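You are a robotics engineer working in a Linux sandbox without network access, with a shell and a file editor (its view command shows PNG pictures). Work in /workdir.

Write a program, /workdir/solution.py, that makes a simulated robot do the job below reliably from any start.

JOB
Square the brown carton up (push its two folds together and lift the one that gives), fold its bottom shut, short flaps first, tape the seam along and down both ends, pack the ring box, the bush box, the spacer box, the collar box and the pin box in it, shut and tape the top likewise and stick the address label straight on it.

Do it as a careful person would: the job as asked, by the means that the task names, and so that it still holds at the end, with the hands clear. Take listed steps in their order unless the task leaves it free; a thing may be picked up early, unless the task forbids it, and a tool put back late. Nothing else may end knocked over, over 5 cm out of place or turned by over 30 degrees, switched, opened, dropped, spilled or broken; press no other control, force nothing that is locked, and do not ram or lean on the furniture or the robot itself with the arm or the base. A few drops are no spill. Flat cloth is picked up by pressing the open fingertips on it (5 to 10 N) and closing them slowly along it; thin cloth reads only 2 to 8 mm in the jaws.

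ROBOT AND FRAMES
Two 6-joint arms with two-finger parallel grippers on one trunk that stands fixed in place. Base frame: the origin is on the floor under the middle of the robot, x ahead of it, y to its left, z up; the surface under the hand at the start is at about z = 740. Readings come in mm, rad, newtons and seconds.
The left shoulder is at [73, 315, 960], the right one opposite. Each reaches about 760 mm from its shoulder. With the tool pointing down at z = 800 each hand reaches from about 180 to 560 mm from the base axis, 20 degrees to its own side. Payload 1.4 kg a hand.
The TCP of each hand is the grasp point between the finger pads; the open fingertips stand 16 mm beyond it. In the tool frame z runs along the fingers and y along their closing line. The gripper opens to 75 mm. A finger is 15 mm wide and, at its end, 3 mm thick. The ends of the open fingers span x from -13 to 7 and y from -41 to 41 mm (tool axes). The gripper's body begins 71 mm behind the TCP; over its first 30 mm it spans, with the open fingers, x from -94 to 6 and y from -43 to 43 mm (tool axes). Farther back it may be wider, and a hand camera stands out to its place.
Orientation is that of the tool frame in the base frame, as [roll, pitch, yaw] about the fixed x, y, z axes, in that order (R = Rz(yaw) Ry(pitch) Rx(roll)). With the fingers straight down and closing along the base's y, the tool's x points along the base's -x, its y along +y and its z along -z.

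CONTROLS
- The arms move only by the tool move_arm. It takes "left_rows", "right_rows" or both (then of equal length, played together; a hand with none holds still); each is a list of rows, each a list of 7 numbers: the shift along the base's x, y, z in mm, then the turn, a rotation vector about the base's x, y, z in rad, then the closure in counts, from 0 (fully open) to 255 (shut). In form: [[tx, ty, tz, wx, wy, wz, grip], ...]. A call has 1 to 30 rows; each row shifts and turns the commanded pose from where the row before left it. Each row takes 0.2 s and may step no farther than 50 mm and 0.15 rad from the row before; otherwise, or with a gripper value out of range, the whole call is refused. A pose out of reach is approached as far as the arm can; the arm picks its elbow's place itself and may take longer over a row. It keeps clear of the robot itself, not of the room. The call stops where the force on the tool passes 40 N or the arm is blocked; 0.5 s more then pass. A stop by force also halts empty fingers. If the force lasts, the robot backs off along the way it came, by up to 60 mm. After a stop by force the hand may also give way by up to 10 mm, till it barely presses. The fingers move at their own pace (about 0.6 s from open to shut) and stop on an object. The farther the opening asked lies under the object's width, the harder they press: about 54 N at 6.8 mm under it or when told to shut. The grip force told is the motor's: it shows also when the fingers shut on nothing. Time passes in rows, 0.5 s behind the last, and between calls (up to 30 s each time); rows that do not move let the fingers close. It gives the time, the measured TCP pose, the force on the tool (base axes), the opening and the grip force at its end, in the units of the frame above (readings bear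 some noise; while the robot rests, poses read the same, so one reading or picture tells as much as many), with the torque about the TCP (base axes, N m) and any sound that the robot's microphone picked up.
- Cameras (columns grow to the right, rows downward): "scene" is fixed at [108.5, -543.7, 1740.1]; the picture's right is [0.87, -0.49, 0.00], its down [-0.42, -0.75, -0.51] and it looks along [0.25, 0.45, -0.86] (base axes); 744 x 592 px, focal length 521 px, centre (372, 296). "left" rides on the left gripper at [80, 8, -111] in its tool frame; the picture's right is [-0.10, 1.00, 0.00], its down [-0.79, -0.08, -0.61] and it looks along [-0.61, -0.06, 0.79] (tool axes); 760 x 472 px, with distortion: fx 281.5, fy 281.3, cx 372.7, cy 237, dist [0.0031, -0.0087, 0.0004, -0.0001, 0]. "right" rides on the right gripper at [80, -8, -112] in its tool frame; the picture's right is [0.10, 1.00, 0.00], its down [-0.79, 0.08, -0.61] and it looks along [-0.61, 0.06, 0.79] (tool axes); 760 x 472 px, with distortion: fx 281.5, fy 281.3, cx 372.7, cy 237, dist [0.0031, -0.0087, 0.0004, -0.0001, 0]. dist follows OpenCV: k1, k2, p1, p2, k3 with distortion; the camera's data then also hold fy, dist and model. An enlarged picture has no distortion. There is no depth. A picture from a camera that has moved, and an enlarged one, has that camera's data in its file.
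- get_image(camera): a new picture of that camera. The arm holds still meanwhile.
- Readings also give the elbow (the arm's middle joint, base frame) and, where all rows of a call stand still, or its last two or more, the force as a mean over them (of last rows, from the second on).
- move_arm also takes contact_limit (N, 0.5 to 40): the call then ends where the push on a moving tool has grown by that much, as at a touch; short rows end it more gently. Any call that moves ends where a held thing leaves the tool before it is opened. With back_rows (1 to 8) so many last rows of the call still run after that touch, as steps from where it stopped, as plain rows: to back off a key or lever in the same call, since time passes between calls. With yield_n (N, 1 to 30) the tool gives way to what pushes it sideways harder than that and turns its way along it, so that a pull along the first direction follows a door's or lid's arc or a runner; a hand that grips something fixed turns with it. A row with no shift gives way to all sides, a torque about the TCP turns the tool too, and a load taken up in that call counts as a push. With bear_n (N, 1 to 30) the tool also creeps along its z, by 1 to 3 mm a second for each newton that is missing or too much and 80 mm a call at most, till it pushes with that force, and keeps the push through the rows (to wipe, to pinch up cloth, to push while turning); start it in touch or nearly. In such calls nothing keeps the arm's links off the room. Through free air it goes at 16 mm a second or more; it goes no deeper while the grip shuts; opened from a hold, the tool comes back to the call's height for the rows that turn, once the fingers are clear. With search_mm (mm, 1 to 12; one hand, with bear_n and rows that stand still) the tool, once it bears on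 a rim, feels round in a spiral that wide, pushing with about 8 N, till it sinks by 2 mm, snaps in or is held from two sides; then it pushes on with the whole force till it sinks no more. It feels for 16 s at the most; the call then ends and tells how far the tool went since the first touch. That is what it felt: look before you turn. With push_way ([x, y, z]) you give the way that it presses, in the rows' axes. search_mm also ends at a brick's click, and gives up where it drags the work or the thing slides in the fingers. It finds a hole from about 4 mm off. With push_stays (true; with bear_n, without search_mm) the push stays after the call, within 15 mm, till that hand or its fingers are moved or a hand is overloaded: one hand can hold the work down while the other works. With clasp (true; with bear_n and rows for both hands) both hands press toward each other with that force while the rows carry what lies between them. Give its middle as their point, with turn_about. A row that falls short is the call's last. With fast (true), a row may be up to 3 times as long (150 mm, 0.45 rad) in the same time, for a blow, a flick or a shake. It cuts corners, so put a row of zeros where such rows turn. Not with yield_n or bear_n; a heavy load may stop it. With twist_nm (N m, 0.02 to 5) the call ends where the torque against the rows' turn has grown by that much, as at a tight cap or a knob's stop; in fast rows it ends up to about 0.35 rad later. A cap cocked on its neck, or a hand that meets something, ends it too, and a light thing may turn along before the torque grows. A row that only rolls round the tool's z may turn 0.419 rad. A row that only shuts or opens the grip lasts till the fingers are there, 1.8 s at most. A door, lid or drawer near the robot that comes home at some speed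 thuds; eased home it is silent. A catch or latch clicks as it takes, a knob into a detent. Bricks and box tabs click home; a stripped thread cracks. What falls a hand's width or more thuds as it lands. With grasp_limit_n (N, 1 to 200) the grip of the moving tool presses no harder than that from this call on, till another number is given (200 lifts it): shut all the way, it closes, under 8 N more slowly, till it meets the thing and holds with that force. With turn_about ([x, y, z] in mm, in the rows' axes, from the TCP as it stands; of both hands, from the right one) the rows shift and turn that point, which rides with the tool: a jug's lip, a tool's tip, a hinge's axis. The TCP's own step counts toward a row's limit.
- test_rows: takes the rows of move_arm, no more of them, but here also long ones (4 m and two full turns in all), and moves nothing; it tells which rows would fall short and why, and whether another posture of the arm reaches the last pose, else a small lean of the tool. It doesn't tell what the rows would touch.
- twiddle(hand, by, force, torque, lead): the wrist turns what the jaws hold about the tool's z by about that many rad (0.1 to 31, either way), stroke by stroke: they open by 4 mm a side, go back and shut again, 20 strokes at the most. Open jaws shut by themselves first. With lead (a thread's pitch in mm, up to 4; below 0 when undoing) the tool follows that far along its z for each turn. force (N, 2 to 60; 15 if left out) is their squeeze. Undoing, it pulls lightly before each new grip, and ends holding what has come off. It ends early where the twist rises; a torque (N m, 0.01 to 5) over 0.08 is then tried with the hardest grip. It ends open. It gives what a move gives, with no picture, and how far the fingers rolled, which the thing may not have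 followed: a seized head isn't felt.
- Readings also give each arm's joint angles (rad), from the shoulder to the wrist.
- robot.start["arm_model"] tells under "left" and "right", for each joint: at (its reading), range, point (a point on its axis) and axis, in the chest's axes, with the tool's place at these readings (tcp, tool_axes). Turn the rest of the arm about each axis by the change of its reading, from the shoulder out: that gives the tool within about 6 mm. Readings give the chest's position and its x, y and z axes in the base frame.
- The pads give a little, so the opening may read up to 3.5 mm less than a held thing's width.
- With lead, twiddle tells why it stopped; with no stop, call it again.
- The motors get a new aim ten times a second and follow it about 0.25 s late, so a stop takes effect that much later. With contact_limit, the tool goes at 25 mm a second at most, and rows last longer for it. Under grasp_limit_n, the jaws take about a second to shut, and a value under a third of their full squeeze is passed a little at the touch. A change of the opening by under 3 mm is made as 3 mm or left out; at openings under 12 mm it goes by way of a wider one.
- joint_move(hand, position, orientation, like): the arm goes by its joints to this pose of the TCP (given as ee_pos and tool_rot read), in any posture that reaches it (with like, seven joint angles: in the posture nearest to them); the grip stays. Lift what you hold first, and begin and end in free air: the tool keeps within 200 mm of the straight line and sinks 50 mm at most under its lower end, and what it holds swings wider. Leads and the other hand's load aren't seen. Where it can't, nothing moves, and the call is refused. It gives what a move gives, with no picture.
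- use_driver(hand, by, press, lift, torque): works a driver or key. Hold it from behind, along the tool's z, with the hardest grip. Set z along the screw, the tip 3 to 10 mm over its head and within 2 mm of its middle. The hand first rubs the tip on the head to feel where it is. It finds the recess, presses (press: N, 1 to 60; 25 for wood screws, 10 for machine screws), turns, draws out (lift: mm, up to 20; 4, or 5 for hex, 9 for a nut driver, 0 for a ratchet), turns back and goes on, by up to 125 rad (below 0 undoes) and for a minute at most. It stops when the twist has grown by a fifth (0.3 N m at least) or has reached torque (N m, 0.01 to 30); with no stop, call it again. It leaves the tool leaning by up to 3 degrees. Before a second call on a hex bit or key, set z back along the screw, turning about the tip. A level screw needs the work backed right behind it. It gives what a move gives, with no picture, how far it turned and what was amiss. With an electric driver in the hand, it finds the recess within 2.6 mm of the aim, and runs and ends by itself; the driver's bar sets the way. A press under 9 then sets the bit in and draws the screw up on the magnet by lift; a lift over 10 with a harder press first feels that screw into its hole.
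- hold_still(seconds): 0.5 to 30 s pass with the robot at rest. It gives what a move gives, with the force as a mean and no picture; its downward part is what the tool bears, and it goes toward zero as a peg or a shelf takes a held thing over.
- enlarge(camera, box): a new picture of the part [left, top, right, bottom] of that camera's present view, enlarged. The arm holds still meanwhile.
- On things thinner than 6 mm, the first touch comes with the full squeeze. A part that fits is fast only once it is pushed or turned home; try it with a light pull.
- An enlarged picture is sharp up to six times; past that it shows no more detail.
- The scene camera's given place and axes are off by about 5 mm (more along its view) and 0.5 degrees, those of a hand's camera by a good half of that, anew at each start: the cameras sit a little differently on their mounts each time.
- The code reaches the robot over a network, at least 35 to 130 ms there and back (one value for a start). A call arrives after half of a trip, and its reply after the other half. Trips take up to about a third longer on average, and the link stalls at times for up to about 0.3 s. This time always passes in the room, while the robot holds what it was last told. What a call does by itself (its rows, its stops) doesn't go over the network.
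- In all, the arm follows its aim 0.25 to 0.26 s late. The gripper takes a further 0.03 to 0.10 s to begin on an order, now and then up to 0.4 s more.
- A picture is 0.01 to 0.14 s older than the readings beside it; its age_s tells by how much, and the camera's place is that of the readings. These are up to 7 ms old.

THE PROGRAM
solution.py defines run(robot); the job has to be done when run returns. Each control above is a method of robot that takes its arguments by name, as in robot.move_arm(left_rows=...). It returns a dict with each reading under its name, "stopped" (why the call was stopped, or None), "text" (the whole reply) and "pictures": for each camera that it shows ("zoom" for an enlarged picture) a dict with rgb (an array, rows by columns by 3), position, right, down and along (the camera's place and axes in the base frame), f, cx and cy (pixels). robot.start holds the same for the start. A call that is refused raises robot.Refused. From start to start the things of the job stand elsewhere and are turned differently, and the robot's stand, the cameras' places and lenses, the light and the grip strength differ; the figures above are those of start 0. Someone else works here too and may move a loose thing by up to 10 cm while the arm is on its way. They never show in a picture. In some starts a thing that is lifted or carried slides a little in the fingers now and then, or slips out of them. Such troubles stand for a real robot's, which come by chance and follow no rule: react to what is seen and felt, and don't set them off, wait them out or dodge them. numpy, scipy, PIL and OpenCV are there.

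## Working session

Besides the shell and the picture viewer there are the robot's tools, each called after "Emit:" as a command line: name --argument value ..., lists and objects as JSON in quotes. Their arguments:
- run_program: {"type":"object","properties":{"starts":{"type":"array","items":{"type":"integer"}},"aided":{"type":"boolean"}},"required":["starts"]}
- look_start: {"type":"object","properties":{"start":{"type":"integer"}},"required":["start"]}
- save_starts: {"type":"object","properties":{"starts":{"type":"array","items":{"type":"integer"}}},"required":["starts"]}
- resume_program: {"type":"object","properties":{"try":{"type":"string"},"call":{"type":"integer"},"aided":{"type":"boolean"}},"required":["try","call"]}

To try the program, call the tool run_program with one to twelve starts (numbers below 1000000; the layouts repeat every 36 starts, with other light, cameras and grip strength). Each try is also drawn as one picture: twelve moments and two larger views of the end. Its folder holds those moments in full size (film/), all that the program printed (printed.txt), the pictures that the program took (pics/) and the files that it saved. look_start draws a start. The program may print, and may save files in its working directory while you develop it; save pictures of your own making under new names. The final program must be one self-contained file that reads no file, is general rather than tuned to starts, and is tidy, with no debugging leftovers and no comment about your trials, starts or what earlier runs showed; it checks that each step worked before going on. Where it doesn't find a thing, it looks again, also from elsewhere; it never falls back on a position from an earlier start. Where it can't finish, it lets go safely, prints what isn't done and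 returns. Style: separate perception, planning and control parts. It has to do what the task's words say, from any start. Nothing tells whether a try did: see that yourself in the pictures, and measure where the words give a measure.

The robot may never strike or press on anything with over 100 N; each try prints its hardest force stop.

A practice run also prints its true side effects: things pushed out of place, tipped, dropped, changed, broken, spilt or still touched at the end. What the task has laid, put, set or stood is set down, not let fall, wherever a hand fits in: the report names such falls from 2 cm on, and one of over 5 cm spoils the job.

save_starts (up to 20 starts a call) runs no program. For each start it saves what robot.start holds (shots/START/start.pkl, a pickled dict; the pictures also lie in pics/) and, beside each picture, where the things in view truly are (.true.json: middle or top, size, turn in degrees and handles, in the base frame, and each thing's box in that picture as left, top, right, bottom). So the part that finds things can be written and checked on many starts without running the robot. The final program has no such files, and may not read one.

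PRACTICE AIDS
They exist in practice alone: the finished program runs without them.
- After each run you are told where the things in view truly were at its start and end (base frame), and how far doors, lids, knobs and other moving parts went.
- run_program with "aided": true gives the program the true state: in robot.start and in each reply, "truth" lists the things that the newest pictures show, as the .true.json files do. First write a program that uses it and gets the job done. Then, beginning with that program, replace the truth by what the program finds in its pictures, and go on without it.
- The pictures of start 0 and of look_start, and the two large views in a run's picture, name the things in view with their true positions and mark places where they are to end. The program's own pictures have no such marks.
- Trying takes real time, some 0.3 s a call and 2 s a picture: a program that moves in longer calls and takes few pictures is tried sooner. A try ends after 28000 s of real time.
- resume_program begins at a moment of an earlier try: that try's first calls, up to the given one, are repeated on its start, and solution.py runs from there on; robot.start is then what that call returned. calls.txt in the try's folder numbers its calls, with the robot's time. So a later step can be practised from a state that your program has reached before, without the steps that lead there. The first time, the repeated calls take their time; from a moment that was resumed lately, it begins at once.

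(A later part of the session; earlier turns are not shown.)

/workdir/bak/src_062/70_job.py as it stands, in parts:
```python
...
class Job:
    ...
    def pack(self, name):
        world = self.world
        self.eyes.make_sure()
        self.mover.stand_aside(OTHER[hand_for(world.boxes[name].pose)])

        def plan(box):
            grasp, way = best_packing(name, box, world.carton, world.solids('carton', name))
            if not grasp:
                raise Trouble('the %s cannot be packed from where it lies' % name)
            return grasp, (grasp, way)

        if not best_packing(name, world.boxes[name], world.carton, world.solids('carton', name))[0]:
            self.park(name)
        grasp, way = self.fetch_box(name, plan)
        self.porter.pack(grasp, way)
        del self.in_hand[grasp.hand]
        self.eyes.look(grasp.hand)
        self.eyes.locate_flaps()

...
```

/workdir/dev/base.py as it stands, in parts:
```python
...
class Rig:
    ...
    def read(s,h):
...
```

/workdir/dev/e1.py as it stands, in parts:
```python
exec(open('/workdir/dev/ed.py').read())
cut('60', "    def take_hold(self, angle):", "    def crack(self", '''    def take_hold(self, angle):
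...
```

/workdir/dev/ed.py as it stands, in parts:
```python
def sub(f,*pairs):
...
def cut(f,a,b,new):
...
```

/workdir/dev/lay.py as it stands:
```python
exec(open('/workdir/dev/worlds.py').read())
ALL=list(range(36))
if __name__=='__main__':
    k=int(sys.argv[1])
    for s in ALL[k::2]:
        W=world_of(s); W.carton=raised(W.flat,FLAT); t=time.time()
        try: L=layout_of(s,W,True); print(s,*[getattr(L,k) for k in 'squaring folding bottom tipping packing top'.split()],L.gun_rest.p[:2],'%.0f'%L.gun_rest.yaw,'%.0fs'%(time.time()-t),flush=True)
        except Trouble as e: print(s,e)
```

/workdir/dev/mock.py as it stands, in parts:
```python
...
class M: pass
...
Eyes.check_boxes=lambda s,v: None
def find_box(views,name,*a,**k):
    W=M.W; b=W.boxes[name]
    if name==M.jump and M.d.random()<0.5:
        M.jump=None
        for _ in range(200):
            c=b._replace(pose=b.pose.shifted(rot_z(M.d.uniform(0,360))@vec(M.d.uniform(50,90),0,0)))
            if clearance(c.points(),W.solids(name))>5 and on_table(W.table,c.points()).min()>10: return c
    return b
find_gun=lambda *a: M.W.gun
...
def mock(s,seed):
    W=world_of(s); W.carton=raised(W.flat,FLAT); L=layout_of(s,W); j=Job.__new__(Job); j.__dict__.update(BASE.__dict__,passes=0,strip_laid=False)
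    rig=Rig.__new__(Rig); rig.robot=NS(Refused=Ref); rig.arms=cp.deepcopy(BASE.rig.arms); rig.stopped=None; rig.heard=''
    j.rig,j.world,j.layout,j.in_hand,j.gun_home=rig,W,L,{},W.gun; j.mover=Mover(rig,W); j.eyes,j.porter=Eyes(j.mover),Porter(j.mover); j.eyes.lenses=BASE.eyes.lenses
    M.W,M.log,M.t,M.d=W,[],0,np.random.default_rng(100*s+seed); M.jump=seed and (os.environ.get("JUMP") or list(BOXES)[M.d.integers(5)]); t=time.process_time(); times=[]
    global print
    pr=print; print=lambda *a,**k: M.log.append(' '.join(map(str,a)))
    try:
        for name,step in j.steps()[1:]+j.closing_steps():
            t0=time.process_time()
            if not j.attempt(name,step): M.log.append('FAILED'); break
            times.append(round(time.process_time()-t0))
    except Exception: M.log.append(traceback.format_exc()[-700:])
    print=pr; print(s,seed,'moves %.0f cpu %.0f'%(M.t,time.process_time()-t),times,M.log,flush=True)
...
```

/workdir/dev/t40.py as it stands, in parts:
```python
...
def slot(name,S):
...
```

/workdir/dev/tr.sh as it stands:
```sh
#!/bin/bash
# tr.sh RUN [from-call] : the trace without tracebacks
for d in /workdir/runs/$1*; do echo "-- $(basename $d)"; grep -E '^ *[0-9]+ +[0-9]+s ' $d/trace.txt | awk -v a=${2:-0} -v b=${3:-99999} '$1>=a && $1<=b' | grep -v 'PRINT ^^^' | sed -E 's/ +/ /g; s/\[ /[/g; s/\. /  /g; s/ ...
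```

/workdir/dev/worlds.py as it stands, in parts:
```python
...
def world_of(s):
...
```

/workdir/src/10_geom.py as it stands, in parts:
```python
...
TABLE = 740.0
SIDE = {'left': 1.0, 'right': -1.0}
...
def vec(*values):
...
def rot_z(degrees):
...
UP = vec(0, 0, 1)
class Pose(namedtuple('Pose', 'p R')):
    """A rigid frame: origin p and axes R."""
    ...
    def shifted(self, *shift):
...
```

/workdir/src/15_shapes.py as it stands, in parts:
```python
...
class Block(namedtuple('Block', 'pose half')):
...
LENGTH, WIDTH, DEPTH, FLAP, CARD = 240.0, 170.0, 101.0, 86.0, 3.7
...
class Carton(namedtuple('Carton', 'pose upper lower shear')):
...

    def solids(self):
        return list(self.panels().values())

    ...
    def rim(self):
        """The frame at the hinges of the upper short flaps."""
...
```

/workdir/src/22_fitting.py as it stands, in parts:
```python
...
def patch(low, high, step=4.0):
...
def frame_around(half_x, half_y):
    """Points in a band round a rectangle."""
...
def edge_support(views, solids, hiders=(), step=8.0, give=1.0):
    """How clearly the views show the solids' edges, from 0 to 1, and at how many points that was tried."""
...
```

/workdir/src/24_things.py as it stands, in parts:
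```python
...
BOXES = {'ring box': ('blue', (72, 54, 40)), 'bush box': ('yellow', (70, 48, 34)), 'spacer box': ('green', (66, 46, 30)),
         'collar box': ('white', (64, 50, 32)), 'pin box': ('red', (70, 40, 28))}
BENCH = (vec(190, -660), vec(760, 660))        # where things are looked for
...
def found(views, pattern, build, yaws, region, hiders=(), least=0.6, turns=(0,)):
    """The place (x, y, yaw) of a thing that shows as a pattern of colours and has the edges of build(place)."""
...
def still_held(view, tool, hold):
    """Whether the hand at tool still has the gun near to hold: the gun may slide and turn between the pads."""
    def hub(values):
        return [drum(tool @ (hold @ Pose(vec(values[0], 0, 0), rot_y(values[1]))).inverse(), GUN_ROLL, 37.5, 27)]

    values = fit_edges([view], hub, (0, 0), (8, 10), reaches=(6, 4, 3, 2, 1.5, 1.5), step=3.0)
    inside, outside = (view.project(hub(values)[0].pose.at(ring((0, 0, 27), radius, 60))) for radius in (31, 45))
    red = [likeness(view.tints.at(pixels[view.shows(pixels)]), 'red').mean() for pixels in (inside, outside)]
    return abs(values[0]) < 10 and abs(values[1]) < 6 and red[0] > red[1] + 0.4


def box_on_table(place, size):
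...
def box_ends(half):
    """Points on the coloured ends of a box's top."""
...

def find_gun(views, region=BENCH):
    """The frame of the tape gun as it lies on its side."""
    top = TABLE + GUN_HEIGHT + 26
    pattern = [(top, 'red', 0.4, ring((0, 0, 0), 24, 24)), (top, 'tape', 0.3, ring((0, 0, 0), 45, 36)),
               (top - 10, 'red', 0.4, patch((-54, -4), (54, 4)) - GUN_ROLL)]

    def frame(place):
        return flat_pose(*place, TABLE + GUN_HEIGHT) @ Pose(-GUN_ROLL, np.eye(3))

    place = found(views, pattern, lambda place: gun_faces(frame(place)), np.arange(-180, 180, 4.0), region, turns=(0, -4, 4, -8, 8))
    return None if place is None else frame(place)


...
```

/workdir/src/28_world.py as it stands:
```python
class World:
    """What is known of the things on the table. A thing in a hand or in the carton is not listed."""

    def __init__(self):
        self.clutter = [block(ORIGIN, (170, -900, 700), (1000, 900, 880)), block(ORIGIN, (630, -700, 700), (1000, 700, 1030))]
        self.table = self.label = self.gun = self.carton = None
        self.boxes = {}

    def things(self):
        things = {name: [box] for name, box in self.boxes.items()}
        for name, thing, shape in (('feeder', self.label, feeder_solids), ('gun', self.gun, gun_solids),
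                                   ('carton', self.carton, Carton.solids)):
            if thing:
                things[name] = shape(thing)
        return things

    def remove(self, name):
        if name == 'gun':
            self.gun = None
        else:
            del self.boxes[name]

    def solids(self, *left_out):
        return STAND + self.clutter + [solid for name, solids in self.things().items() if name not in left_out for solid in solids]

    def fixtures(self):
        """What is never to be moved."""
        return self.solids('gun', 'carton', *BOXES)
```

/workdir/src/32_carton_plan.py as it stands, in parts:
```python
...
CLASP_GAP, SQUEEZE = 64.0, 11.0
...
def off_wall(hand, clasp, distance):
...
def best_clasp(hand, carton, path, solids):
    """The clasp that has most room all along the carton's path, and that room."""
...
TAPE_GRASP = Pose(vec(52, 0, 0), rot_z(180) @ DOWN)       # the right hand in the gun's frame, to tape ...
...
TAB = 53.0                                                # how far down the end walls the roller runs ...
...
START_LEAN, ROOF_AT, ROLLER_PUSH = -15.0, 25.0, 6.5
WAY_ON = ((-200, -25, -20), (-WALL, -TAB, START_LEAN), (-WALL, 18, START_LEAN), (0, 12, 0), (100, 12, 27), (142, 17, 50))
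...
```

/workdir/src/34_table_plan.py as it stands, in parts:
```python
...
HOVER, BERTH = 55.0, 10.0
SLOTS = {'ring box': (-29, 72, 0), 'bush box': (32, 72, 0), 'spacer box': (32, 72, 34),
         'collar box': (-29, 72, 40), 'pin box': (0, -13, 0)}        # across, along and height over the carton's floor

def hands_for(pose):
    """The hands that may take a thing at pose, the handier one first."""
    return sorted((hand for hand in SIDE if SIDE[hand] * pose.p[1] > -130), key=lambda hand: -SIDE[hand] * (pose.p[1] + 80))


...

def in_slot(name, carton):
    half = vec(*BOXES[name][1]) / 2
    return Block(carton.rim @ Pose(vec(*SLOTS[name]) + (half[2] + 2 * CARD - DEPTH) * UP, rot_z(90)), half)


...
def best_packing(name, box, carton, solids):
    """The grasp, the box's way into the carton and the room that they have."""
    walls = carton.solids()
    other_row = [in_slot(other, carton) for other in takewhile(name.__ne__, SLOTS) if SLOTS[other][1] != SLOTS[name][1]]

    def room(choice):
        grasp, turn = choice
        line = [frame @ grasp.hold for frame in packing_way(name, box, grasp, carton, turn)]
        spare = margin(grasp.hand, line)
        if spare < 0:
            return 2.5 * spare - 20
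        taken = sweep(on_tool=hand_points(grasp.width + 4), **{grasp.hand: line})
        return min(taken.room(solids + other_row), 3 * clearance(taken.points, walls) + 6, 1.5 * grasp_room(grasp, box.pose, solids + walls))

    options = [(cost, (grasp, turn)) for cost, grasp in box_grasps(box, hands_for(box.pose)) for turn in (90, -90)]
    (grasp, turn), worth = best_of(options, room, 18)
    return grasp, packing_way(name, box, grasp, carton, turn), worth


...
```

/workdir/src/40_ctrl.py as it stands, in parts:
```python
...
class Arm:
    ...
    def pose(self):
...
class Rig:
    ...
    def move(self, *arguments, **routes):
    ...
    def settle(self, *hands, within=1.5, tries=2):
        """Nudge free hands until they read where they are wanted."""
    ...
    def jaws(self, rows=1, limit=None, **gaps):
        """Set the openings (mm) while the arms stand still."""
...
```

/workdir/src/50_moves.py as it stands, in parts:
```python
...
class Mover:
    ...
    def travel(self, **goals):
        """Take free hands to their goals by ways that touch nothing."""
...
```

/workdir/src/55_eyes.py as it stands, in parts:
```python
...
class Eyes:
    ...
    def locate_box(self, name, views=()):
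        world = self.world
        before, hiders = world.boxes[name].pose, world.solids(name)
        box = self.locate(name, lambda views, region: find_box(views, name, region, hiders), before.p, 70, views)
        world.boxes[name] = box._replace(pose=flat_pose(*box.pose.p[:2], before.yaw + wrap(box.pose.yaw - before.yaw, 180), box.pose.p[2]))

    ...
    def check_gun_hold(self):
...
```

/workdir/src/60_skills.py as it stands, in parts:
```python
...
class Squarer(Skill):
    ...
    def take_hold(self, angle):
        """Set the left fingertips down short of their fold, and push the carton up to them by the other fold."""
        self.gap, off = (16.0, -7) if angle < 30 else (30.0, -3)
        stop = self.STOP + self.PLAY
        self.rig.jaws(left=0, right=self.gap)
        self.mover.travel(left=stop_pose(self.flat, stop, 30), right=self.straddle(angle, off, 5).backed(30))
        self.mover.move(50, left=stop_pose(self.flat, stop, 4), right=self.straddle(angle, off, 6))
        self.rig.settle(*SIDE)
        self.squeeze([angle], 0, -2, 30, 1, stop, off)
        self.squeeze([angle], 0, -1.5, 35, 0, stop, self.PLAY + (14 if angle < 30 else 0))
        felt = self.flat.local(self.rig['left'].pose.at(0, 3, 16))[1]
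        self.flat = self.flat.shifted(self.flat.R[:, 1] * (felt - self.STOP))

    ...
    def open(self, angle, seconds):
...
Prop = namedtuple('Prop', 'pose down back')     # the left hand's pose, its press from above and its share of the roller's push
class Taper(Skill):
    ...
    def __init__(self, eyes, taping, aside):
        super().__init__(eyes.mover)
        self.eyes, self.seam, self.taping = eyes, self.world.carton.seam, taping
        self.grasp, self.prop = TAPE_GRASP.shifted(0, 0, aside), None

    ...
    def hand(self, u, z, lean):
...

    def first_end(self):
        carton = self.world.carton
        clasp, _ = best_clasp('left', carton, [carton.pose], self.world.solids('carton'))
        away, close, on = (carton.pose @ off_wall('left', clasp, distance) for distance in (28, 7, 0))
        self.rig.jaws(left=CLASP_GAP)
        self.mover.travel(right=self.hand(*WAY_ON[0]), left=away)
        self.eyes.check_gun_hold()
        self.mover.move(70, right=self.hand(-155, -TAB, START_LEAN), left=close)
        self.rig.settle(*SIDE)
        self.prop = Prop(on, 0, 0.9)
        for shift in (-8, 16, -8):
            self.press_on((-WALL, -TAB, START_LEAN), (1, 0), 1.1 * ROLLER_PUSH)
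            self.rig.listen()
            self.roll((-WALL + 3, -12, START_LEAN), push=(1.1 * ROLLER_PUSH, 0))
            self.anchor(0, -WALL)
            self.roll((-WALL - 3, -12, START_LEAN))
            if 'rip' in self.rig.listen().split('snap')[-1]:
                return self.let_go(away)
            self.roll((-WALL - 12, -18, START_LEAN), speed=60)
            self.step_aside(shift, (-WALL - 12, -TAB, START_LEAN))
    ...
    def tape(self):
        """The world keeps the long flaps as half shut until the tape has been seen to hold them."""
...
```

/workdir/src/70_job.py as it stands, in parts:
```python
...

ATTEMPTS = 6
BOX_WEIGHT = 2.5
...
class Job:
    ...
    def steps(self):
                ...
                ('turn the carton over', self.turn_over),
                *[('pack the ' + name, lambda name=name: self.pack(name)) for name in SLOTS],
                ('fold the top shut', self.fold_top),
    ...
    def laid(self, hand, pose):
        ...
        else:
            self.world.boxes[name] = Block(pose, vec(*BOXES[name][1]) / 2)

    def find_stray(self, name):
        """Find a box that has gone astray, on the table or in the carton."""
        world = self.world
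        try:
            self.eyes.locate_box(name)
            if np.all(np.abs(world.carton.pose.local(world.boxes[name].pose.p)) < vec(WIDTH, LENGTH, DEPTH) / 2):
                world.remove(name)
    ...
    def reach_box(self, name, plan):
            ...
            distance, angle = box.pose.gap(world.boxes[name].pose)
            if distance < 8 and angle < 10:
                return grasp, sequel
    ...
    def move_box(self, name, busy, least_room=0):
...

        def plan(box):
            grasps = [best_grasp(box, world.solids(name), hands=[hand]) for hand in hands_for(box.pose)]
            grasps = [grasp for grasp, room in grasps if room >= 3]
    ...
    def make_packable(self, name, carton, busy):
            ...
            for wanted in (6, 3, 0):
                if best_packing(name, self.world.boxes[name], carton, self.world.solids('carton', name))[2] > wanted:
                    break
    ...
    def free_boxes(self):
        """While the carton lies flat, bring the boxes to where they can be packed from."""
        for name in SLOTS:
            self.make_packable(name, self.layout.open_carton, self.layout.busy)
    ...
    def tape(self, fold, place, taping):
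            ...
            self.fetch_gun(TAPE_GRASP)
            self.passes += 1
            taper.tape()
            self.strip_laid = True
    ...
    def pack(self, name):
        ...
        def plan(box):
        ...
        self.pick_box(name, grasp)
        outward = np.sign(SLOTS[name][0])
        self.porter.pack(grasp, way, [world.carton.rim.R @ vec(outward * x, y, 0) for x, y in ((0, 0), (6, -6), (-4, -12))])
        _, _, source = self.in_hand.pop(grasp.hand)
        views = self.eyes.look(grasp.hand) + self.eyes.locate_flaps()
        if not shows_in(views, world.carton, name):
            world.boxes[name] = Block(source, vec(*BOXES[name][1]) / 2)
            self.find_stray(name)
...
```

```bash
cd /workdir; cat > /tmp/e2.py <<'E'
exec(open('/workdir/dev/ed.py').read())
cut('24','def find_box(','def find_gun(','''def find_box_of_size(views, colour, size, region, hiders):
    x, y, top = size[0] / 2, size[1] / 2, TABLE + size[2]
    pattern = [(top, colour, 0.8, box_ends((x, y, 0))), (top, colour, -0.5, frame_around(x, y)),
               (top, 'white' if size[2] < size[1] else colour, 0.35, patch((-0.4 * x, 6 - y), (0.4 * x, y - 6), 3))]
    place = found(views, pattern, lambda place: [box_on_table(place, size)], np.arange(0, 180, 7.5), region, hiders, 0.5, (0, 90))
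    return None if place is None else box_on_table(place, size)


def tumbled(box):
    return box.half[2] > box.half[1]


def find_box(views, name, region=BENCH, hiders=(), fallen=False):
    """The box as a block whose x is its longer level side. One that has fallen may lie on its side or on its end."""
    colour, (length, width, height) = BOXES[name]
    sizes = [(length, width, height)] + fallen * [(length, height, width), (width, height, length)]
    boxes = filter(None, (find_box_of_size(views, colour, size, region, hiders) for size in sizes))
    return max(boxes, key=lambda box: edge_support(views, [box], hiders)[0] - 0.05 * tumbled(box), default=None)


''')
sub('24',"abs(values[0]) < 10 and abs(values[1]) < 6","abs(values[0] + 3) < 11 and abs(values[1]) < 8")
sub('28',"""        self.boxes = {}
""","""        self.boxes, self.lifted = {}, {}        # on the table, and as they lay before they were taken off it
        self.fallen = set()
""","            del self.boxes[name]","            self.lifted[name] = self.boxes.pop(name)",
'''A thing in a hand or in the carton is not listed."""''','''A thing in a hand or in the carton is no obstacle."""''',
"    def solids(self","""    def slots(self):
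        return box_slots({**self.lifted, **self.boxes})

    def solids(self""")
sub('55',"find_box(views, name, region, hiders), before.p","find_box(views, name, region, hiders, name in world.fallen), before.p")
cut('34',"SLOTS = {","\n\ndef hands_for","""CELLS = {'ring box': (-29, 72), 'bush box': (32, 72), 'spacer box': (32, 72), 'collar box': (-29, 72),
         'pin box': (0, -13)}       # across and along the carton, in the order of packing
SPARE_CELLS = ((-29, -3), (32, -3))
""")
cut('34',"def in_slot(","    def room(choice):",'''def box_slots(boxes):
    """Where each box goes, as a block in the frame of the carton's rim. One that has tumbled gets a cell of its own."""
    slots, piles, spare = {}, dict.fromkeys([*CELLS.values(), *SPARE_CELLS], 0.0), list(SPARE_CELLS)
    for name, cell in CELLS.items():
        box = boxes[name]
        if spare and tumbled(box):
            cell = spare.pop()
        elif cell[1] < 0 and len(spare) < len(SPARE_CELLS):
            cell = min((other for other in piles if other[1] > 0), key=piles.get)
        slots[name] = box._replace(pose=Pose(vec(*cell, piles[cell] + box.half[2] + 2 * CARD - DEPTH), rot_z(90)))
        piles[cell] += 2 * box.half[2]
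    return slots


def packing_way(slot, hand, carton, turn):
    """The box's frames from beside the carton, over the spread short flap, to its slot."""
    (across, along, top), side, tall = slot.pose.p + (slot.half[2] + 2) * UP, SIDE[hand], max(0, 2 * slot.half[2] - 40)
    tops = ((0, side * 225, 98 + 0.7 * tall), (0, side * 150, 95 + 0.7 * tall), (0.3 * across, along, 58 + 0.7 * tall),
            (0.4 * across, along, max(18, top + 40)), (across, along, min(top + 45, max(-10, top + 20))), (across, along, top))
    return [carton.rim @ Pose(vec(x, y, z - slot.half[2]), rot_z(turn)) for x, y, z in tops]


def best_packing(name, world, carton):
    """The grasp, the box's way into the carton and the room that they have."""
    box, slots, solids, walls = world.boxes[name], world.slots(), world.solids('carton', name), carton.solids()
    other_row = [slots[other]._replace(pose=carton.rim @ slots[other].pose) for other in takewhile(name.__ne__, slots)
                 if slots[other].pose.p[1] != slots[name].pose.p[1]]

''')
sub('34',"packing_way(name, box, grasp, carton, turn)]","packing_way(slots[name], grasp.hand, carton, turn)]",
 "return grasp, packing_way(name, box, grasp, carton, turn), worth","return grasp, packing_way(slots[name], grasp.hand, carton, turn), worth")
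sub('70',"for name in SLOTS],","for name in CELLS],","for name in SLOTS:","for name in CELLS:",
"self.world.boxes[name] = Block(pose, vec(*BOXES[name][1]) / 2)","self.world.boxes[name] = self.world.lifted[name]._replace(pose=pose)",
"""        world = self.world
        try:
            self.eyes.locate_box(name)""","""        world = self.world
        world.fallen.add(name)
        try:
            self.eyes.locate_box(name)""",
"if distance < 8 and angle < 10:","if distance < 8 and angle < 10 and np.array_equal(box.half, world.boxes[name].half):",
"best_packing(name, self.world.boxes[name], carton, self.world.solids('carton', name))[2]","best_packing(name, self.world, carton)[2]",
"""        def plan(box):
            grasp, way, room = best_packing(name, box, world.carton, world.solids('carton', name))""","""        def plan(_):
            grasp, way, room = best_packing(name, world, world.carton)""",
"outward = np.sign(SLOTS[name][0])","outward = np.sign(world.slots()[name].pose.p[0])",
"        _, _, source = self.in_hand.pop(grasp.hand)\n","        del self.in_hand[grasp.hand]\n",
"world.boxes[name] = Block(source, vec(*BOXES[name][1]) / 2)","world.boxes[name] = world.lifted[name]",
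"ATTEMPTS = 6","ATTEMPTS = 8",
"""            self.passes += 1
            taper.tape()""","""            taper.approach()
            self.passes += 1
            taper.tape()""")
cut('60',"    def first_end(self):","        self.rig.settle(*SIDE)\n        self.prop = Prop(on",'''    def at_left_end(self, distance):
        return self.world.carton.pose @ off_wall('left', self.clasp, distance)

    def approach(self):
        """Bring the gun to the right end and the left hand to the left one."""
        carton = self.world.carton
        self.clasp, _ = best_clasp('left', carton, [carton.pose], self.world.solids('carton'))
        self.rig.jaws(left=CLASP_GAP)
        self.mover.travel(right=self.hand(*WAY_ON[0]), left=self.at_left_end(28))
        self.eyes.check_gun_hold()

    def first_end(self):
        away, close, on = (self.at_left_end(distance) for distance in (28, 7, 0))
        self.mover.move(70, right=self.hand(-155, -TAB, START_LEAN), left=close)
''')
sub('60',"self.grasp, self.prop = TAPE_GRASP.shifted(0, 0, aside), None","self.grasp, self.clasp, self.prop = TAPE_GRASP.shifted(0, 0, aside), None, None")
sub('dev/mock.py',"""    W=M.W; b=W.boxes[name]
""","""    W=M.W; b=W.boxes[name]
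    T=os.environ.get('TUMBLE','').split(',')
    if name[:-4] in [t[:-1] for t in T] and not tumbled(b) and W.carton.upper['left']<-40:
        l,w,h=BOXES[name][1]; return box_on_table((*b.pose.p[:2],b.pose.yaw),(l,h,w) if name[:-4]+'S' in T else (w,h,l))
""","    W=world_of(s);","    W=world_of(s); W.lifted={}; W.fallen=set();")
E
python3 /tmp/e2.py; export OMP_NUM_THREADS=1; (TUMBLE=bushS python3 dev/mock.py 0 0 0 9 & TUMBLE=ringE,spacerS python3 dev/mock.py 0 0 5 20; wait); (TUMBLE=pinE,collarE python3 dev/mock.py 0 0 3 &  TUMBLE=pinS python3 dev/mock.py 0 0 33 ; wait)
```

```text
0 0 moves 807 cpu 34 [6, 3, 3, 5, 3, 1, 1, 1, 1, 1, 1, 5, 1, 1, 0] ['put l [284. 536.]', 'put r [ 256. -494.]', 'put l [312. 340.]', 'packR']
5 0 moves 813 cpu 37 [8, 3, 3, 5, 3, 1, 1, 1, 1, 1, 1, 5, 1, 3, 0] ['put l [298. 340.]', 'put r [ 494. -410.]', 'packR']
20 0 moves 865 cpu 29 [5, 2, 2, 4, 3, 1, 2, 1, 1, 1, 1, 4, 1, 1, 0] ['put l [382. 396.]', 'put r [ 466. -494.]', 'put l [326. 494.]', 'draw left lean 25 [641. 170.]->[620. 149.]', 'put l [466. 326.]', 'put l [382. 368.]', 'packR']
9 0 moves 780 cpu 38 [3, 3, 3, 4, 13, 1, 1, 1, 1, 1, 1, 4, 1, 1, 0] ['put l [256. 550.]', 'put l [270. 326.]', 'packR']
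33 0 moves 813 cpu 33 [3, 3, 3, 5, 3, 1, 1, 1, 1, 1, 1, 5, 1, 2, 0] ['put l [410. 410.]', 'put l [494. 410.]', 'draw left lean 10 [612. 423.]->[559. 437.]', "REACH right -3.0 in ['mock', 'attempt', 'square_up', 'drag', 'move']", "REACH right -2.6 in ['mock', 'attempt', 'square_up', 'drag', 'move']", "REACH left -8.3 in ['mock', 'attempt', 'fold_bottom', 'crease_longs', 'move']", 'packR']
3 0 moves 786 cpu 34 [3, 3, 5, 5, 3, 1, 2, 1, 1, 1, 1, 5, 2, 1, 0] ['put r [ 452. -466.]', 'put l [256. 564.]', 'packR']
```

```bash
cd /workdir; W=230 dev/tr.sh 099_start105 60 480 | grep -v "squeeze" | cut -c1-230 | head -90
```

```text
-- 099_start105
 62 78s carton [529.4 38.8 15.2] z 745 up 0.03 shear -87.5 l=-2 r=0 n=-3 f=-1 fit 0.95 moved [3.8 2.8 -1.8] | bb=0 fb=0 lb=0 rb=-0 lt=0 bw=178 lw=2 rw=2 1.8s
 62 78s gauge [-17 1.1 0 ] -1.173825942351362 5.518860840018988
 62 78s flat [507.1 120.7 740 ] 15.2 gun [447.2 -296.2 769 ] 5.282817357163267 label [700.1 366.7 815 ] {'ring box': array([501.7, 329.1]), 'bush box': array([401.3, 304.5]), 'spacer box': array([477.4, 543 ]), 'collar box': array
 62 78s layout [470 15 0] [440 25 0] [510 -115 42] [480 -25 0] [450 25 0] [500 -110 30] [390 -360 769.] -80.0
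 62 78s == 1 make room
 67 119s ring box [503 328.8 760 ] 17 err [3.2 -0.7 0 ] 0.1 tilt 0
 67 119s > pick left lean 0 gap 75 [503 328.8 760 ]/17 2.5 [503 328.8 760 ]
 75 130s gap 52.2
 75 130s > put left lean 0 gap 75 [410 410 760.]/0 14
 88 149s bush box [402.9 304.2 757 ] 88 err [3.6 -0.4 0 ] -0.2 tilt 0
 88 149s > pick left lean 0 gap 69 [402.9 304.2 757 ]/88 2.5 [402.9 304.2 757 ]
 96 160s gap 47.7
 96 160s > put left lean 0 gap 69 [494 410 757.]/0 14
 103 171s > put left lean 0 gap 69 [402.9 304.2 757 ]/88
 116 193s ring box [454.8 408.1 760 ] 0 err [1.3 -1.4 0 ] 0.2 tilt 0
 121 202s bush box [400.1 303.4 757 ] 86 err [3.8 -1.3 0 ] -0.3 tilt 0
 121 202s > pick left lean 0 gap 69 [400.1 303.4 757 ]/86 2.5 [400.1 303.4 757 ]
 128 211s gap 47.8
 128 211s > put left lean 0 gap 69 [396 480 757.]/90 14
 140 228s red tape gun [448.5 -295.6 769 ] 6 err [-2.1 4.2 0 ] 0.7 tilt 0
 140 228s > pick right lean 0 gap 54 [448.5 -295.6 769 ]/6 4.0 [546.6 -271 769 ]
 145 236s gap 21.8
 145 236s > put right lean 0 gap 54 [390 -360 769.]/-80
 158 264s collar box [614.8 424.5 756 ] 46 err [2 0.2 0 ] 0.5 tilt 0
 158 264s > draw left lean 10 gap 0 [614.8 424.5 756 ]/46 [559.2 437.6 756 ]/46
 167 274s collar box [556.2 437.6 756 ] 46 err [2.1 -0.9 0 ] 0.4 tilt 0
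 167 274s == 2 square the carton up
 168 276s !! reach right [565.7 -119 824.2] [19.2 74.9 19.9 72 91.6 12.1] 0.5
 169 280s !! reach right [546.2 -78.2 808.5] [24.1 79.1 14.9 74.2 91.1 9.2] 0.0
 173 284s carton [533.2 31.8 15.3] z 744 up 0.00 shear -88.0 l=-0 r=-0 n=-0 f=-0 fit 0.55 moved [3.8 -6.9 0.1] err [5.4 -1.6 -3.2] | bb=0 fb=0 lb=0 rb=-0 lt=0 bw=178 lw=2 rw=2 0.3s
 177 290s carton [532.2 33.8 15.2] z 744 up 0.00 shear -88.0 l=-1 r=0 n=0 f=0 fit 0.67 moved [2.8 -4.9 0 ] | bb=0 fb=0 lb=0 rb=-0 bt=0 rt=-0 bw=178 lw=2 rw=2 0.5s
 182 297s carton [531.8 33.8 15.2] z 745 up 0.00 shear -88.0 l=-1 r=-0 n=0 f=0 fit 0.74 moved [2.4 -4.9 0.1] err [4 0.4 -2.4] | bb=0 fb=0 lb=0 rb=-0 lt=0 bw=178 lw=2 rw=2 0.8s
 182 297s > drag 
 183 298s !! reach right [542.9 -79.8 839.7] [23.8 73.4 19.3 74.7 90.2 9.5] 0.4
 184 301s !! reach right [558.8 -78 769.7] [23.9 84.1 13.8 70.3 91.8 8.4] -3.8
 185 303s !! reach right [558.8 -78 764.7] [23.9 84.6 13.8 69.8 91.8 8.4] -3.4
 186 304s !! stopped stopped in row 2 (right hand): the force on the tool passed its limit at 40 N (the readings are from after the stop); the commanded pose is now the measured one ('left', array([1.1, 0.1, -1.1]), array([0.7, 2.
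 186 304s PRINT square the carton up: stopped in row 2 (right hand): the force on the tool passed its limit at 40 N (the readings are from after the stop); the commanded pose is now the measured one
 186 304s > recover
 191 310s !! reach right [537.8 -84.4 809.8] [24.1 76.6 19.7 74.1 91.7 8.6] 0.5
 192 311s !! reach right [548.4 -83.1 808.4] [23.6 79.1 14.9 74.2 91 8.6] 0.0
 196 314s carton [530 32.9 14.5] z 745 up 0.00 shear -87.7 l=-0 r=0 n=0 f=-0 fit 0.58 moved [-1.7 -0.9 -0.7] err [2.2 -0.5 -2.4] | bb=0 fb=0 lb=0 rb=0 lt=0 bw=178 lw=2 rw=2 0.3s
 200 318s carton [532.2 34 15.4] z 744 up 0.00 shear -88.0 l=-0 r=0 n=0 f=1 fit 0.75 moved [0.4 0.2 0.1] | bb=0 fb=0 lb=0 rb=0 bt=0 bw=178 lw=2 rw=2 0.5s
 200 318s > drag 
 201 320s !! reach right [543.3 -80.7 839.4] [23.7 73.4 19.3 74.6 90.2 9.3] 0.4
 202 322s !! reach right [559.4 -77.8 769.7] [23.9 84.1 13.8 70.3 91.8 8.3] -4.2
 203 324s !! reach right [559.4 -77.8 764.7] [23.9 84.6 13.8 69.7 91.8 8.3] -3.9
 210 335s carton [512.3 -31.2 5.9] z 744 up 0.01 shear -88.0 l=-0 r=-0 n=-0 f=-0 fit 0.90 moved [42.3 45.8 5.9] | bb=0 fb=0 lb=-0 rb=-0 bt=0 rt=0 bw=178 lw=2 rw=2 0.3s
 210 335s > drag 
 220 350s carton [462.8 -77.3 -2.4] z 746 up 0.01 shear -87.3 l=-0 r=0 n=0 f=-0 fit 0.88 moved [-7.2 -0.3 -2.4] | bb=0 fb=0 lb=-0 rb=0 bt=0 rt=0 bw=178 lw=2 rw=2 0.2s
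 220 350s > take_hold 2.0
 227 362s > crack 2.0
 233 372s > overbend 40 7.0
 243 396s carton [465 -56.1 -3.1] z 746 up 0.01 shear -87.5 l=-1 r=0 n=0 f=0 fit 0.86 moved [1.6 6.6 -0.8] err [3.5 -1.4 -0.9] | bb=0 fb=0 lb=-0 rb=0 bt=0 bw=178 lw=2 rw=2 0.3s
 243 396s > drag 
 253 411s carton [468.5 -77.1 -0.1] z 746 up 0.01 shear -87.6 l=-1 r=0 n=1 f=-0 fit 0.89 moved [-1.5 -0.1 -0.1] err [3.6 4.7 -1.3] | bb=0 fb=0 lb=-0 rb=0 bt=0 rt=0 bw=178 rw=2 0.3s
 253 411s > take_hold 2.0
 260 423s > crack 2.0
 266 432s > overbend 40 7.0
 276 457s carton [473.3 -54 -0.5] z 745 up 0.01 shear -88.0 l=-0 r=-0 n=0 f=-0 fit 0.95 moved [4.8 9.1 -0.4] err [5.8 0.8 -1.9] | bb=0 fb=0 lb=-0 rb=0 lt=0 bw=178 lw=2 rw=2 0.3s
 276 457s > drag 
 286 472s carton [465.9 -79.1 -2 ] z 746 up 0.01 shear -87.4 l=-0 r=0 n=1 f=-0 fit 0.88 moved [-4.1 -2.2 -2 ] err [4 4.6 -1.1] | bb=0 fb=0 lb=0 rb=0 bt=0 rt=0 bw=178 rw=2 0.3s
 286 472s > take_hold 2.0
 293 484s > crack 2.0
 299 494s > overbend 40 7.0
 309 519s carton [467 -57.8 -3 ] z 746 up 0.00 shear -87.5 l=-1 r=0 n=0 f=0 fit 0.85 moved [0.6 5.9 -1 ] err [3.5 -1.1 -0.8] | bb=0 fb=0 lb=0 rb=0 bt=0 bw=178 lw=2 rw=2 0.2s
 309 519s > drag 
 315 528s PRINT square the carton up: the carton does not stay square
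 315 528s > recover
 321 535s carton [469.4 -77.9 -0.2] z 745 up 0.01 shear -87.6 l=-1 r=0 n=0 f=-0 fit 0.89 moved [-0.6 -1 -0.2] err [4 4.9 -1.5] | bb=0 fb=0 lb=0 rb=0 bt=0 rt=0 bw=178 rw=2 0.3s
 321 535s > take_hold 2.0
 328 547s > crack 2.0
 334 556s > overbend 40 7.0
 344 581s carton [474 -52.4 -1.5] z 745 up 0.01 shear -87.9 l=0 r=0 n=0 f=-1 fit 0.93 moved [4.5 11.4 -1.3] err [6.5 0.5 -2.2] | bb=0 fb=0 lb=0 rb=0 lt=0 bw=178 lw=2 rw=2 0.3s
 344 581s > drag 
 354 596s carton [464.9 -79 -1.1] z 745 up 0.01 shear -87.7 l=-1 r=0 n=1 f=-0 fit 0.88 moved [-5.1 -2 -1.1] err [3.5 4.8 -1.7] | bb=0 fb=0 lb=0 rb=0 bt=0 rt=0 bw=178 rw=2 0.3s
 354 596s > take_hold 2.0
 361 607s > crack 2.0
 367 617s > overbend 40 7.0
 377 642s carton [466.6 -61.1 -1.6] z 746 up 0.01 shear -87.6 l=-1 r=0 n=0 f=0 fit 0.87 moved [1.4 3.2 -0.5] err [3.7 -1.4 -0.7] | bb=0 fb=0 lb=0 rb=0 bt=0 bw=178 lw=2 rw=2 0.2s
 377 642s > drag 
 387 656s carton [470.3 -76.9 -0.8] z 746 up 0.01 shear -87.6 l=-0 r=0 n=1 f=-0 fit 0.88 moved [0.3 0.1 -0.8] | bb=0 fb=0 lb=0 rb=0 bt=0 rt=0 bw=178 lw=2 rw=2 0.2s
 387 656s > take_hold 2.0
 394 668s > crack 2.0
 400 677s > overbend 40 7.0
 410 702s carton [473.4 -65.3 -1.7] z 746 up 0.01 shear -87.7 l=-1 r=0 n=0 f=0 fit 0.87 moved [2.8 -4.5 -0.8] err [4.6 -1.4 -1.1] | bb=0 fb=-0 lb=0 rb=-0 bt=0 bw=178 lw=2 rw=2 0.2s
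 410 702s > take_hold 2.0
 417 714s > crack 2.0
 423 723s > overbend 40 7.0
```

```bash
cd /workdir; W=200 dev/tr.sh 099_start105 220 243 | cut -c1-200; W=200 dev/tr.sh 099_start105 410 560 | cut -c1-200; W=200 dev/tr.sh 099_start100 130 200 | grep -A14 "take_hold 2" | cut -c1-200; sed -n 1,118p src/32_carton_plan.py
```

```text
-- 099_start105
 220 350s carton [462.8 -77.3 -2.4] z 746 up 0.01 shear -87.3 l=-0 r=0 n=0 f=-0 fit 0.88 moved [-7.2 -0.3 -2.4] | bb=0 fb=0 lb=-0 rb=0 bt=0 rt=0 bw=178 lw=2 rw=2 0.2s
 220 350s > take_hold 2.0
 226 360s squeeze 2.0 0 [6.5 -0 3.1] [-14.8 -4 -2 ]
 227 362s squeeze 2.0 0 [4.6 0.5 2.9] [-18.8 -12.3 -3.2]
 227 362s > crack 2.0
 228 364s squeeze 2.0 8 [-0.5 -22.5 11 ] [-20 19.9 9.2]
 229 365s squeeze 9 12 [-1.6 -26.7 12.7] [-21 38.6 23.5]
 230 367s squeeze 10 17 [-5.9 -41.7 19.6] [-25 58.7 33.7]
 231 368s squeeze 10 23 [-10.9 -59.1 29.4] [-27.6 66.3 36.2]
 232 369s squeeze 12 7 [1.1 -20.9 12.7] [-25 28.4 18.6]
 233 372s squeeze 40.0 5.5 [0.8 -15.5 9.6] [-20.1 13.4 9.4]
 233 372s > overbend 40 7.0
 234 374s squeeze 90.0 5 [0.6 -13.5 8.3] [-22.2 11.2 10.3]
 235 376s squeeze 108.0 4.5 [1.2 -12.2 7.1] [-21.2 8.1 0.7]
 243 396s carton [465 -56.1 -3.1] z 746 up 0.01 shear -87.5 l=-1 r=0 n=0 f=0 fit 0.86 moved [1.6 6.6 -0.8] err [3.5 -1.4 -0.9] | bb=0 fb=0 lb=-0 rb=0 bt=0 bw=178 lw=2 rw=2 0.3s
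 243 396s > drag 
-- 099_start105
 410 702s carton [473.4 -65.3 -1.7] z 746 up 0.01 shear -87.7 l=-1 r=0 n=0 f=0 fit 0.87 moved [2.8 -4.5 -0.8] err [4.6 -1.4 -1.1] | bb=0 fb=-0 lb=0 rb=-0 bt=0 bw=178 lw=2 rw=2 0.2s
 410 702s > take_hold 2.0
 416 712s squeeze 2.0 0 [7 -0.1 2 ] [-16.3 -4.9 -3.6]
 417 714s squeeze 2.0 0 [5.4 1.1 1 ] [-18 -14.4 -1.9]
 417 714s > crack 2.0
 418 715s squeeze 2.0 8 [0.8 -20.4 9.6] [-19.4 17.9 10.1]
 419 717s squeeze 9 12 [-1 -26.7 11.1] [-21.6 39.6 21.8]
 420 718s squeeze 10 17 [-5.5 -41.6 18.3] [-28.6 59.2 33 ]
 421 719s squeeze 10 23 [-11.6 -59.1 26.4] [-29.4 65.5 34.4]
 422 721s squeeze 12 7 [-1.4 -17.2 9.1] [-24.8 26.5 17.2]
 423 723s squeeze 40.0 5.5 [-2.9 -13.6 6.3] [-20.8 12.1 6.5]
 423 723s > overbend 40 7.0
 424 726s squeeze 90.0 5 [-1.4 -11.8 6.3] [-21.8 10.4 7.6]
 425 728s squeeze 108.0 4.5 [-1.2 -10.3 5.4] [-22.6 6.6 -3.1]
 425 728s !! reach right [476.5 38.9 878.6] [30.9 73.8 13.8 80 71.4 34.6] -1.9
 433 748s carton [475.5 -47.2 -3.1] z 746 up 0.01 shear -87.6 l=-1 r=0 n=0 f=0 fit 0.87 moved [1.6 2.9 -1.4] err [3.8 -1.2 -0.8] | bb=0 fb=0 lb=0 rb=-0 bt=0 bw=178 lw=2 rw=2 0.2s
 433 748s > drag 
 443 762s carton [467.5 -75.8 -1.4] z 746 up 0.01 shear -87.4 l=-0 r=0 n=0 f=-0 fit 0.88 moved [-2.5 1.1 -1.4] err [4.5 4.9 -1.3] | bb=0 fb=0 lb=0 rb=0 bt=0 rt=0 bw=178 rw=2 0.2s
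 443 762s > take_hold 2.0
 449 772s squeeze 2.0 0 [4.4 1 4.7] [-16.3 -2.7 -3.5]
 450 774s squeeze 2.0 0 [4.7 1 4.7] [-18.1 -9.8 -4.5]
 450 774s > crack 2.0
 451 776s squeeze 2.0 8 [-0.9 -20.7 12.6] [-20.2 18.9 7.4]
 452 777s squeeze 9 12 [-0.6 -25.3 13.7] [-20.9 38.4 20.9]
 453 779s squeeze 10 17 [-5.5 -40 21.2] [-27 59 31.4]
 454 780s squeeze 10 23 [-10.4 -57.8 29.5] [-28.7 64.9 32.6]
 455 781s squeeze 12 7 [2.3 -18.8 13.9] [-25.8 27.8 16.1]
 456 783s squeeze 40.0 5.5 [2.6 -13.7 10.9] [-20.8 10.7 5.9]
 456 783s > overbend 40 7.0
 457 786s squeeze 90.0 5 [2.1 -12.4 10 ] [-20.7 10.6 7.5]
 458 788s squeeze 108.0 4.5 [3.1 -10.1 9.1] [-21.1 6 -3 ]
 462 805s PRINT square the carton up: the carton does not stay square
 462 805s > recover
 466 808s carton [468.6 -50.3 -2.5] z 747 up 0.00 shear -87.1 l=-0 r=0 n=0 f=-0 fit 0.87 moved [0.8 10.5 -1.1] err [3.1 -0.5 0.2] | bb=0 fb=0 lb=0 rb=0 bt=0 bw=178 lw=2 rw=2 0.3s
 466 808s > drag 
 476 823s carton [470.9 -82.6 -1.4] z 745 up 0.01 shear -88.0 l=-0 r=0 n=0 f=-0 fit 0.86 moved [0.9 -5.6 -1.4] | bb=0 fb=0 lb=0 rb=0 bt=0 rt=0 bw=178 lw=2 rw=2 0.2s
 476 823s > take_hold 2.0
 482 833s squeeze 2.0 0 [7 0.9 4.1] [-18.2 -3.1 -5.1]
 483 835s squeeze 2.0 0 [6.4 1 3.9] [-17.5 -12.1 -4.7]
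 483 835s > crack 2.0
 484 836s squeeze 2.0 8 [4.8 -4.1 4.7] [-17.7 2.8 -0 ]
 485 838s squeeze 9 12 [5.5 -3.2 4.8] [-21 5.6 6.3]
 486 839s squeeze 10 17 [8 -2.6 4.1] [-26.7 6.9 8 ]
 487 841s squeeze 10 23 [9.7 -3.3 1.7] [-26.6 7.5 8.9]
 488 842s squeeze 12 7 [6.3 -2.6 2 ] [-26.2 4.2 5.8]
 489 844s squeeze 40.0 5.5 [6.3 5.3 0.3] [-16.7 -12.1 0.3]
 489 844s > overbend 40 7.0
 490 847s squeeze 90.0 5 [1.1 -4.1 -1 ] [-20.3 8.2 9.5]
 491 849s squeeze 108.0 4.5 [0.9 -4.1 0.9] [-19.9 7.5 5.6]
 499 869s carton [471.3 -0.1 -2.9] z 828 up 0.01 shear 2.5 l=-0 r=-0 n=-0 f=-1 fit 0.90 moved [0.1 67.5 -1.4] err [5.3 -0.3 -0.2] | bb=0 lb=0 rb=0 bt=0 rt=0 bw=88 lw=92 rw=92 0.3s
 499 869s == 3 fold the bottom shut
 499 869s > carry 
 513 892s carton [424 22.5 -3.3] z 875 up 1.00 shear 0.9 l=-1 r=-1 n=1 f=0 fit 0.94 moved [-16 -2.5 -3.2] | bb=0 fb=0 lb=0 rb=1 lt=1 rt=1 lw=92 rw=92 0.2s
 513 892s > crease_shorts {'left': 1.0, 'right': -1.0}
 525 916s carton [424.2 18.4 -3.8] z 875 up 1.00 shear 0.7 l=90 r=94 n=-2 f=1 fit 0.95 moved [0.2 -4.1 -0.5] err [3.3 1.8 0.7] | bb=-1 fb=-1 lb=89 rb=93 rt=1 bw=89 lw=91 rw=91 0.8s
 531 932s > shut_long left
 536 941s !! reach left [534.5 26 948.7] [19.9 64.3 19.5 79.4 42.4 -64.9] 0.4
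 537 943s ! left hand out of reach, approached as far as the arm can: row 5 (row 5: the arm can't take that pose from this posture; short by 19.0 mm and 0.035 rad)
 537 943s PRINT fold the bottom shut: out of reach
 537 943s > recover
 544 951s carton [391.4 19.7 -0 ] z 877 up 1.00 shear -2.2 l=93 r=93 n=-4 f=33 fit 0.86 moved [-32.8 1.3 3.8] err [6.9 -1.7 3.7] | bb=29 fb=1 lb=89 rb=93 lt=-0 bw=92 lw=88 rw=88 0.6s
 544 951s > carry 
 557 974s carton [436.9 24.8 -0.1] z 876 up 1.00 shear -0.2 l=92 r=94 n=-3 f=33 fit 0.86 moved [-3.1 -0.2 -0.1] | bb=29 fb=1 lb=89 rb=92 lt=-0 rt=0 lw=90 rw=90 0.3s
 161 266s > take_hold 2.0
 167 277s squeeze 2.0 0 [-1 1.1 -2.7] [1.4 -0.7 -3.3]
 168 279s squeeze 2.0 0 [-0.2 1.5 -3.7] [-1.2 -9.3 -4.9]
 168 279s > crack 2.0
 169 281s squeeze 2.0 8 [-2.4 -1.5 -4.4] [-4.7 4.8 -4.5]
 170 282s squeeze 9 12 [-2.5 -0.8 -4.5] [-3.4 4.9 -0.3]
 171 284s squeeze 10 17 [-2 -0.8 -4.2] [-4.6 8.2 5.9]
 172 285s squeeze 10 23 [-1.5 -0.9 -4.1] [-5 8.1 6 ]
 173 286s squeeze 12 7 [-1.1 -0.2 -3.7] [-5.5 6.6 2.7]
 174 288s squeeze 40.0 5.5 [-1.4 4.3 -3.5] [0.3 -12.2 -3.9]
 174 288s > overbend 40 7.0
 175 292s squeeze 90.0 5 [-2.1 -4.4 -4.6] [-5.6 15.8 7.5]
 176 294s squeeze 108.0 4.5 [-0.9 -3.5 -1.8] [-3.6 10.3 1.6]
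 184 314s carton [408 -45.5 -1.1] z 829 up 0.01 shear 1.6 l=-0 r=-1 n=0 f=-1 fit 0.92 moved [0.8 87.6 -1.5] err [3 0.5 0.4] | bb=0 lb=0 rb=0 bt=-0 lt=1 rt=-0 bw=88 lw=92 rw=92 0.2s
 184 314s == 3 fold the bottom shut


# =============================================================================
# Planning: how the hands work the carton
# =============================================================================

# ----------------------------------------------------------------------------- squaring it up

def drag_pose(hand, flat, height):
    """A fingertip over the flat carton."""
    return flat @ placed((0, 70 if hand == 'left' else -200, height), rot_y(-12) @ DOWN, TIP)


def drag_path(flat, goal, solids):
    """Frames through which the flat carton slides to its goal with most room from the solids."""
    def path_by(detour):
        via = flat.toward(goal, 0.5)
        via = Pose(via.p + (*detour[:2], 0), flat.toward(goal, detour[2]).R)
        return [a.toward(b, share) for a, b in ((flat, via), (via, goal)) for share in (0.25, 0.5, 0.75, 1)]

    def room(detour):
        return clearance(points_of([flat_solids(frame)[0] for frame in path_by(detour)], 20.0), solids)

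    detours = product((0, -25, 25), (0, -25, -50), (0.5, 0.1, 0.9))
    return path_by(best_of([(math.hypot(x, y) / 20 + abs(share - 0.5), (x, y, share)) for x, y, share in detours], room, 20)[0])


def stop_pose(flat, y, z=-1.0):
    """The left fingertips on the table, as a stop for the left fold."""
    return flat @ placed((0, y, z), rot_x(-48) @ DOWN, (0, 3, 16))


def straddle_pose(flat, angle, gap, y=0.0, z=-1.0):
    """The right fingers astride the right fold, when the end walls are raised by angle."""
    lean = np.interp(angle, (8, 25, 80, 135), (25, 40, 38, 22))
    fold = vec(0, -LENGTH / 2 - WIDTH * cos(angle), 2 * CARD + WIDTH * sin(angle))
    return flat @ placed(fold + (0, y + gap * cos(lean), z), rot_x(lean) @ DOWN, (0, gap / 2, 16))


def squaring_sweep(flat):
    return sweep(flat_solids(flat) + raised(flat, 135).solids(),
                 left=[stop_pose(flat, 106), stop_pose(flat, 160), stop_pose(flat, 210, 10)],
                 right=[straddle_pose(flat, angle, 20) for angle in (2, 30, 90, 135)])


# ----------------------------------------------------------------------------- moving it

CLASP_GAP, SQUEEZE = 64.0, 11.0


def clasp_pose(hand, spot, pitch, slant):
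    """Both fingertips on an end wall, as near to spot as they fit, in the carton's frame.

    The fingers slant toward the way that pitch names; with a slant above 0 their flat side faces the wall."""
    side, along = SIDE[hand], vec(cos(pitch), 0, -sin(pitch))
    fingers = cos(slant) * vec(0, -side, 0) + sin(slant) * along
    bounds = vec(WIDTH - 18, 0, DEPTH - 16) / 2 - np.abs(along[::-1]) * (CLASP_GAP + 2) / 2
    point = np.clip(spot, -bounds, bounds) + vec(0, side * (LENGTH / 2 + 3), 0)
    return placed(point, axes(fingers, -along), (5 if slant > 0 else -8, 0, 16))


def clasp_spot(path):
    """Where to press on the end walls: for a turn, well above the middle as it will stand, so that its weight helps."""
    up = path[-1].R[2]
    return up * (15 if path[0].R[2] @ up > 0.7 else 42)


def off_wall(hand, clasp, distance):
    return clasp.shifted(0, SIDE[hand] * distance, 0)


def clasp_line(hand, clasp, path):
    away = off_wall(hand, clasp, 28)
    return [path[0] @ away, path[-1] @ away] + [frame @ clasp for frame in path]


def best_clasp(hand, carton, path, solids):
    """The clasp that has most room all along the carton's path, and that room."""
    own, on_tool, spot = carton.at(ORIGIN).solids(), hand_points(CLASP_GAP), clasp_spot(path)
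    options = []
    for pitch, slant in product(range(-180, 180, 10), (-25, -15, 20, 30, 40, 48, 58, 68)):
        clasp = clasp_pose(hand, spot, pitch, slant)
        line = clasp_line(hand, clasp, path)
        if margin(hand, line[:2]) > -5:
            options.append((abs(slant - 25) / 10 + norm((clasp.at(TIP) - spot)[::2]) / 2 - min(margin(hand, line), 20), clasp))

    def room(clasp):
        postures = [solve_arm(hand, pose) for pose in clasp_line(hand, clasp, path)]
        sent = [strained(hand, frame @ clasp, -SIDE[hand] * SQUEEZE * frame.R[:, 1], TIP) for frame in (path[0], path[-1])]
        return min([clearance(clasp.at(PALM), own), 10 + 3 * np.min([sent - LIMITS[:, 0], LIMITS[:, 1] - sent])]
                   + [min(3 * spare, room_at(hand, q, on_tool, solids)) for q, spare in postures])

    return best_of(options, lambda clasp: 2 * room(clasp), 40) if options else (None, -math.inf)


def slide_path(carton, place):
    return [carton.pose.toward(carton.moved(place).pose, share) for share in np.linspace(0, 1, 5)]


def tumble_path(carton, place):
    """A quarter turn forward about the carton's length, high enough to clear the table should it lag behind the hands."""
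    path = [carton.moved(carton.place + (place - carton.place) * angle / 90, angle).pose for angle in np.linspace(0, 90, 10)]
    heights = np.maximum.accumulate([frame.p[2] for frame in path]) + 16
    return path[:1] + [frame.shifted(0, 0, z - frame.p[2]) for frame, z in zip(path, heights)] + [path[-1].shifted(0, 0, 16), path[-1]]


def carry_sweep(carton, path, solids):
    out = sweep([solid for frame in path[::2] + path[-1:] for solid in carton.at(frame).solids()])
    for hand in SIDE:
        clasp, _ = best_clasp(hand, carton, path, solids)
        if clasp is None:
            return out._replace(spare=-200)
        out |= sweep(on_tool=hand_points(CLASP_GAP), **{hand: clasp_line(hand, clasp, path)})
    return out


# ----------------------------------------------------------------------------- its flaps
```

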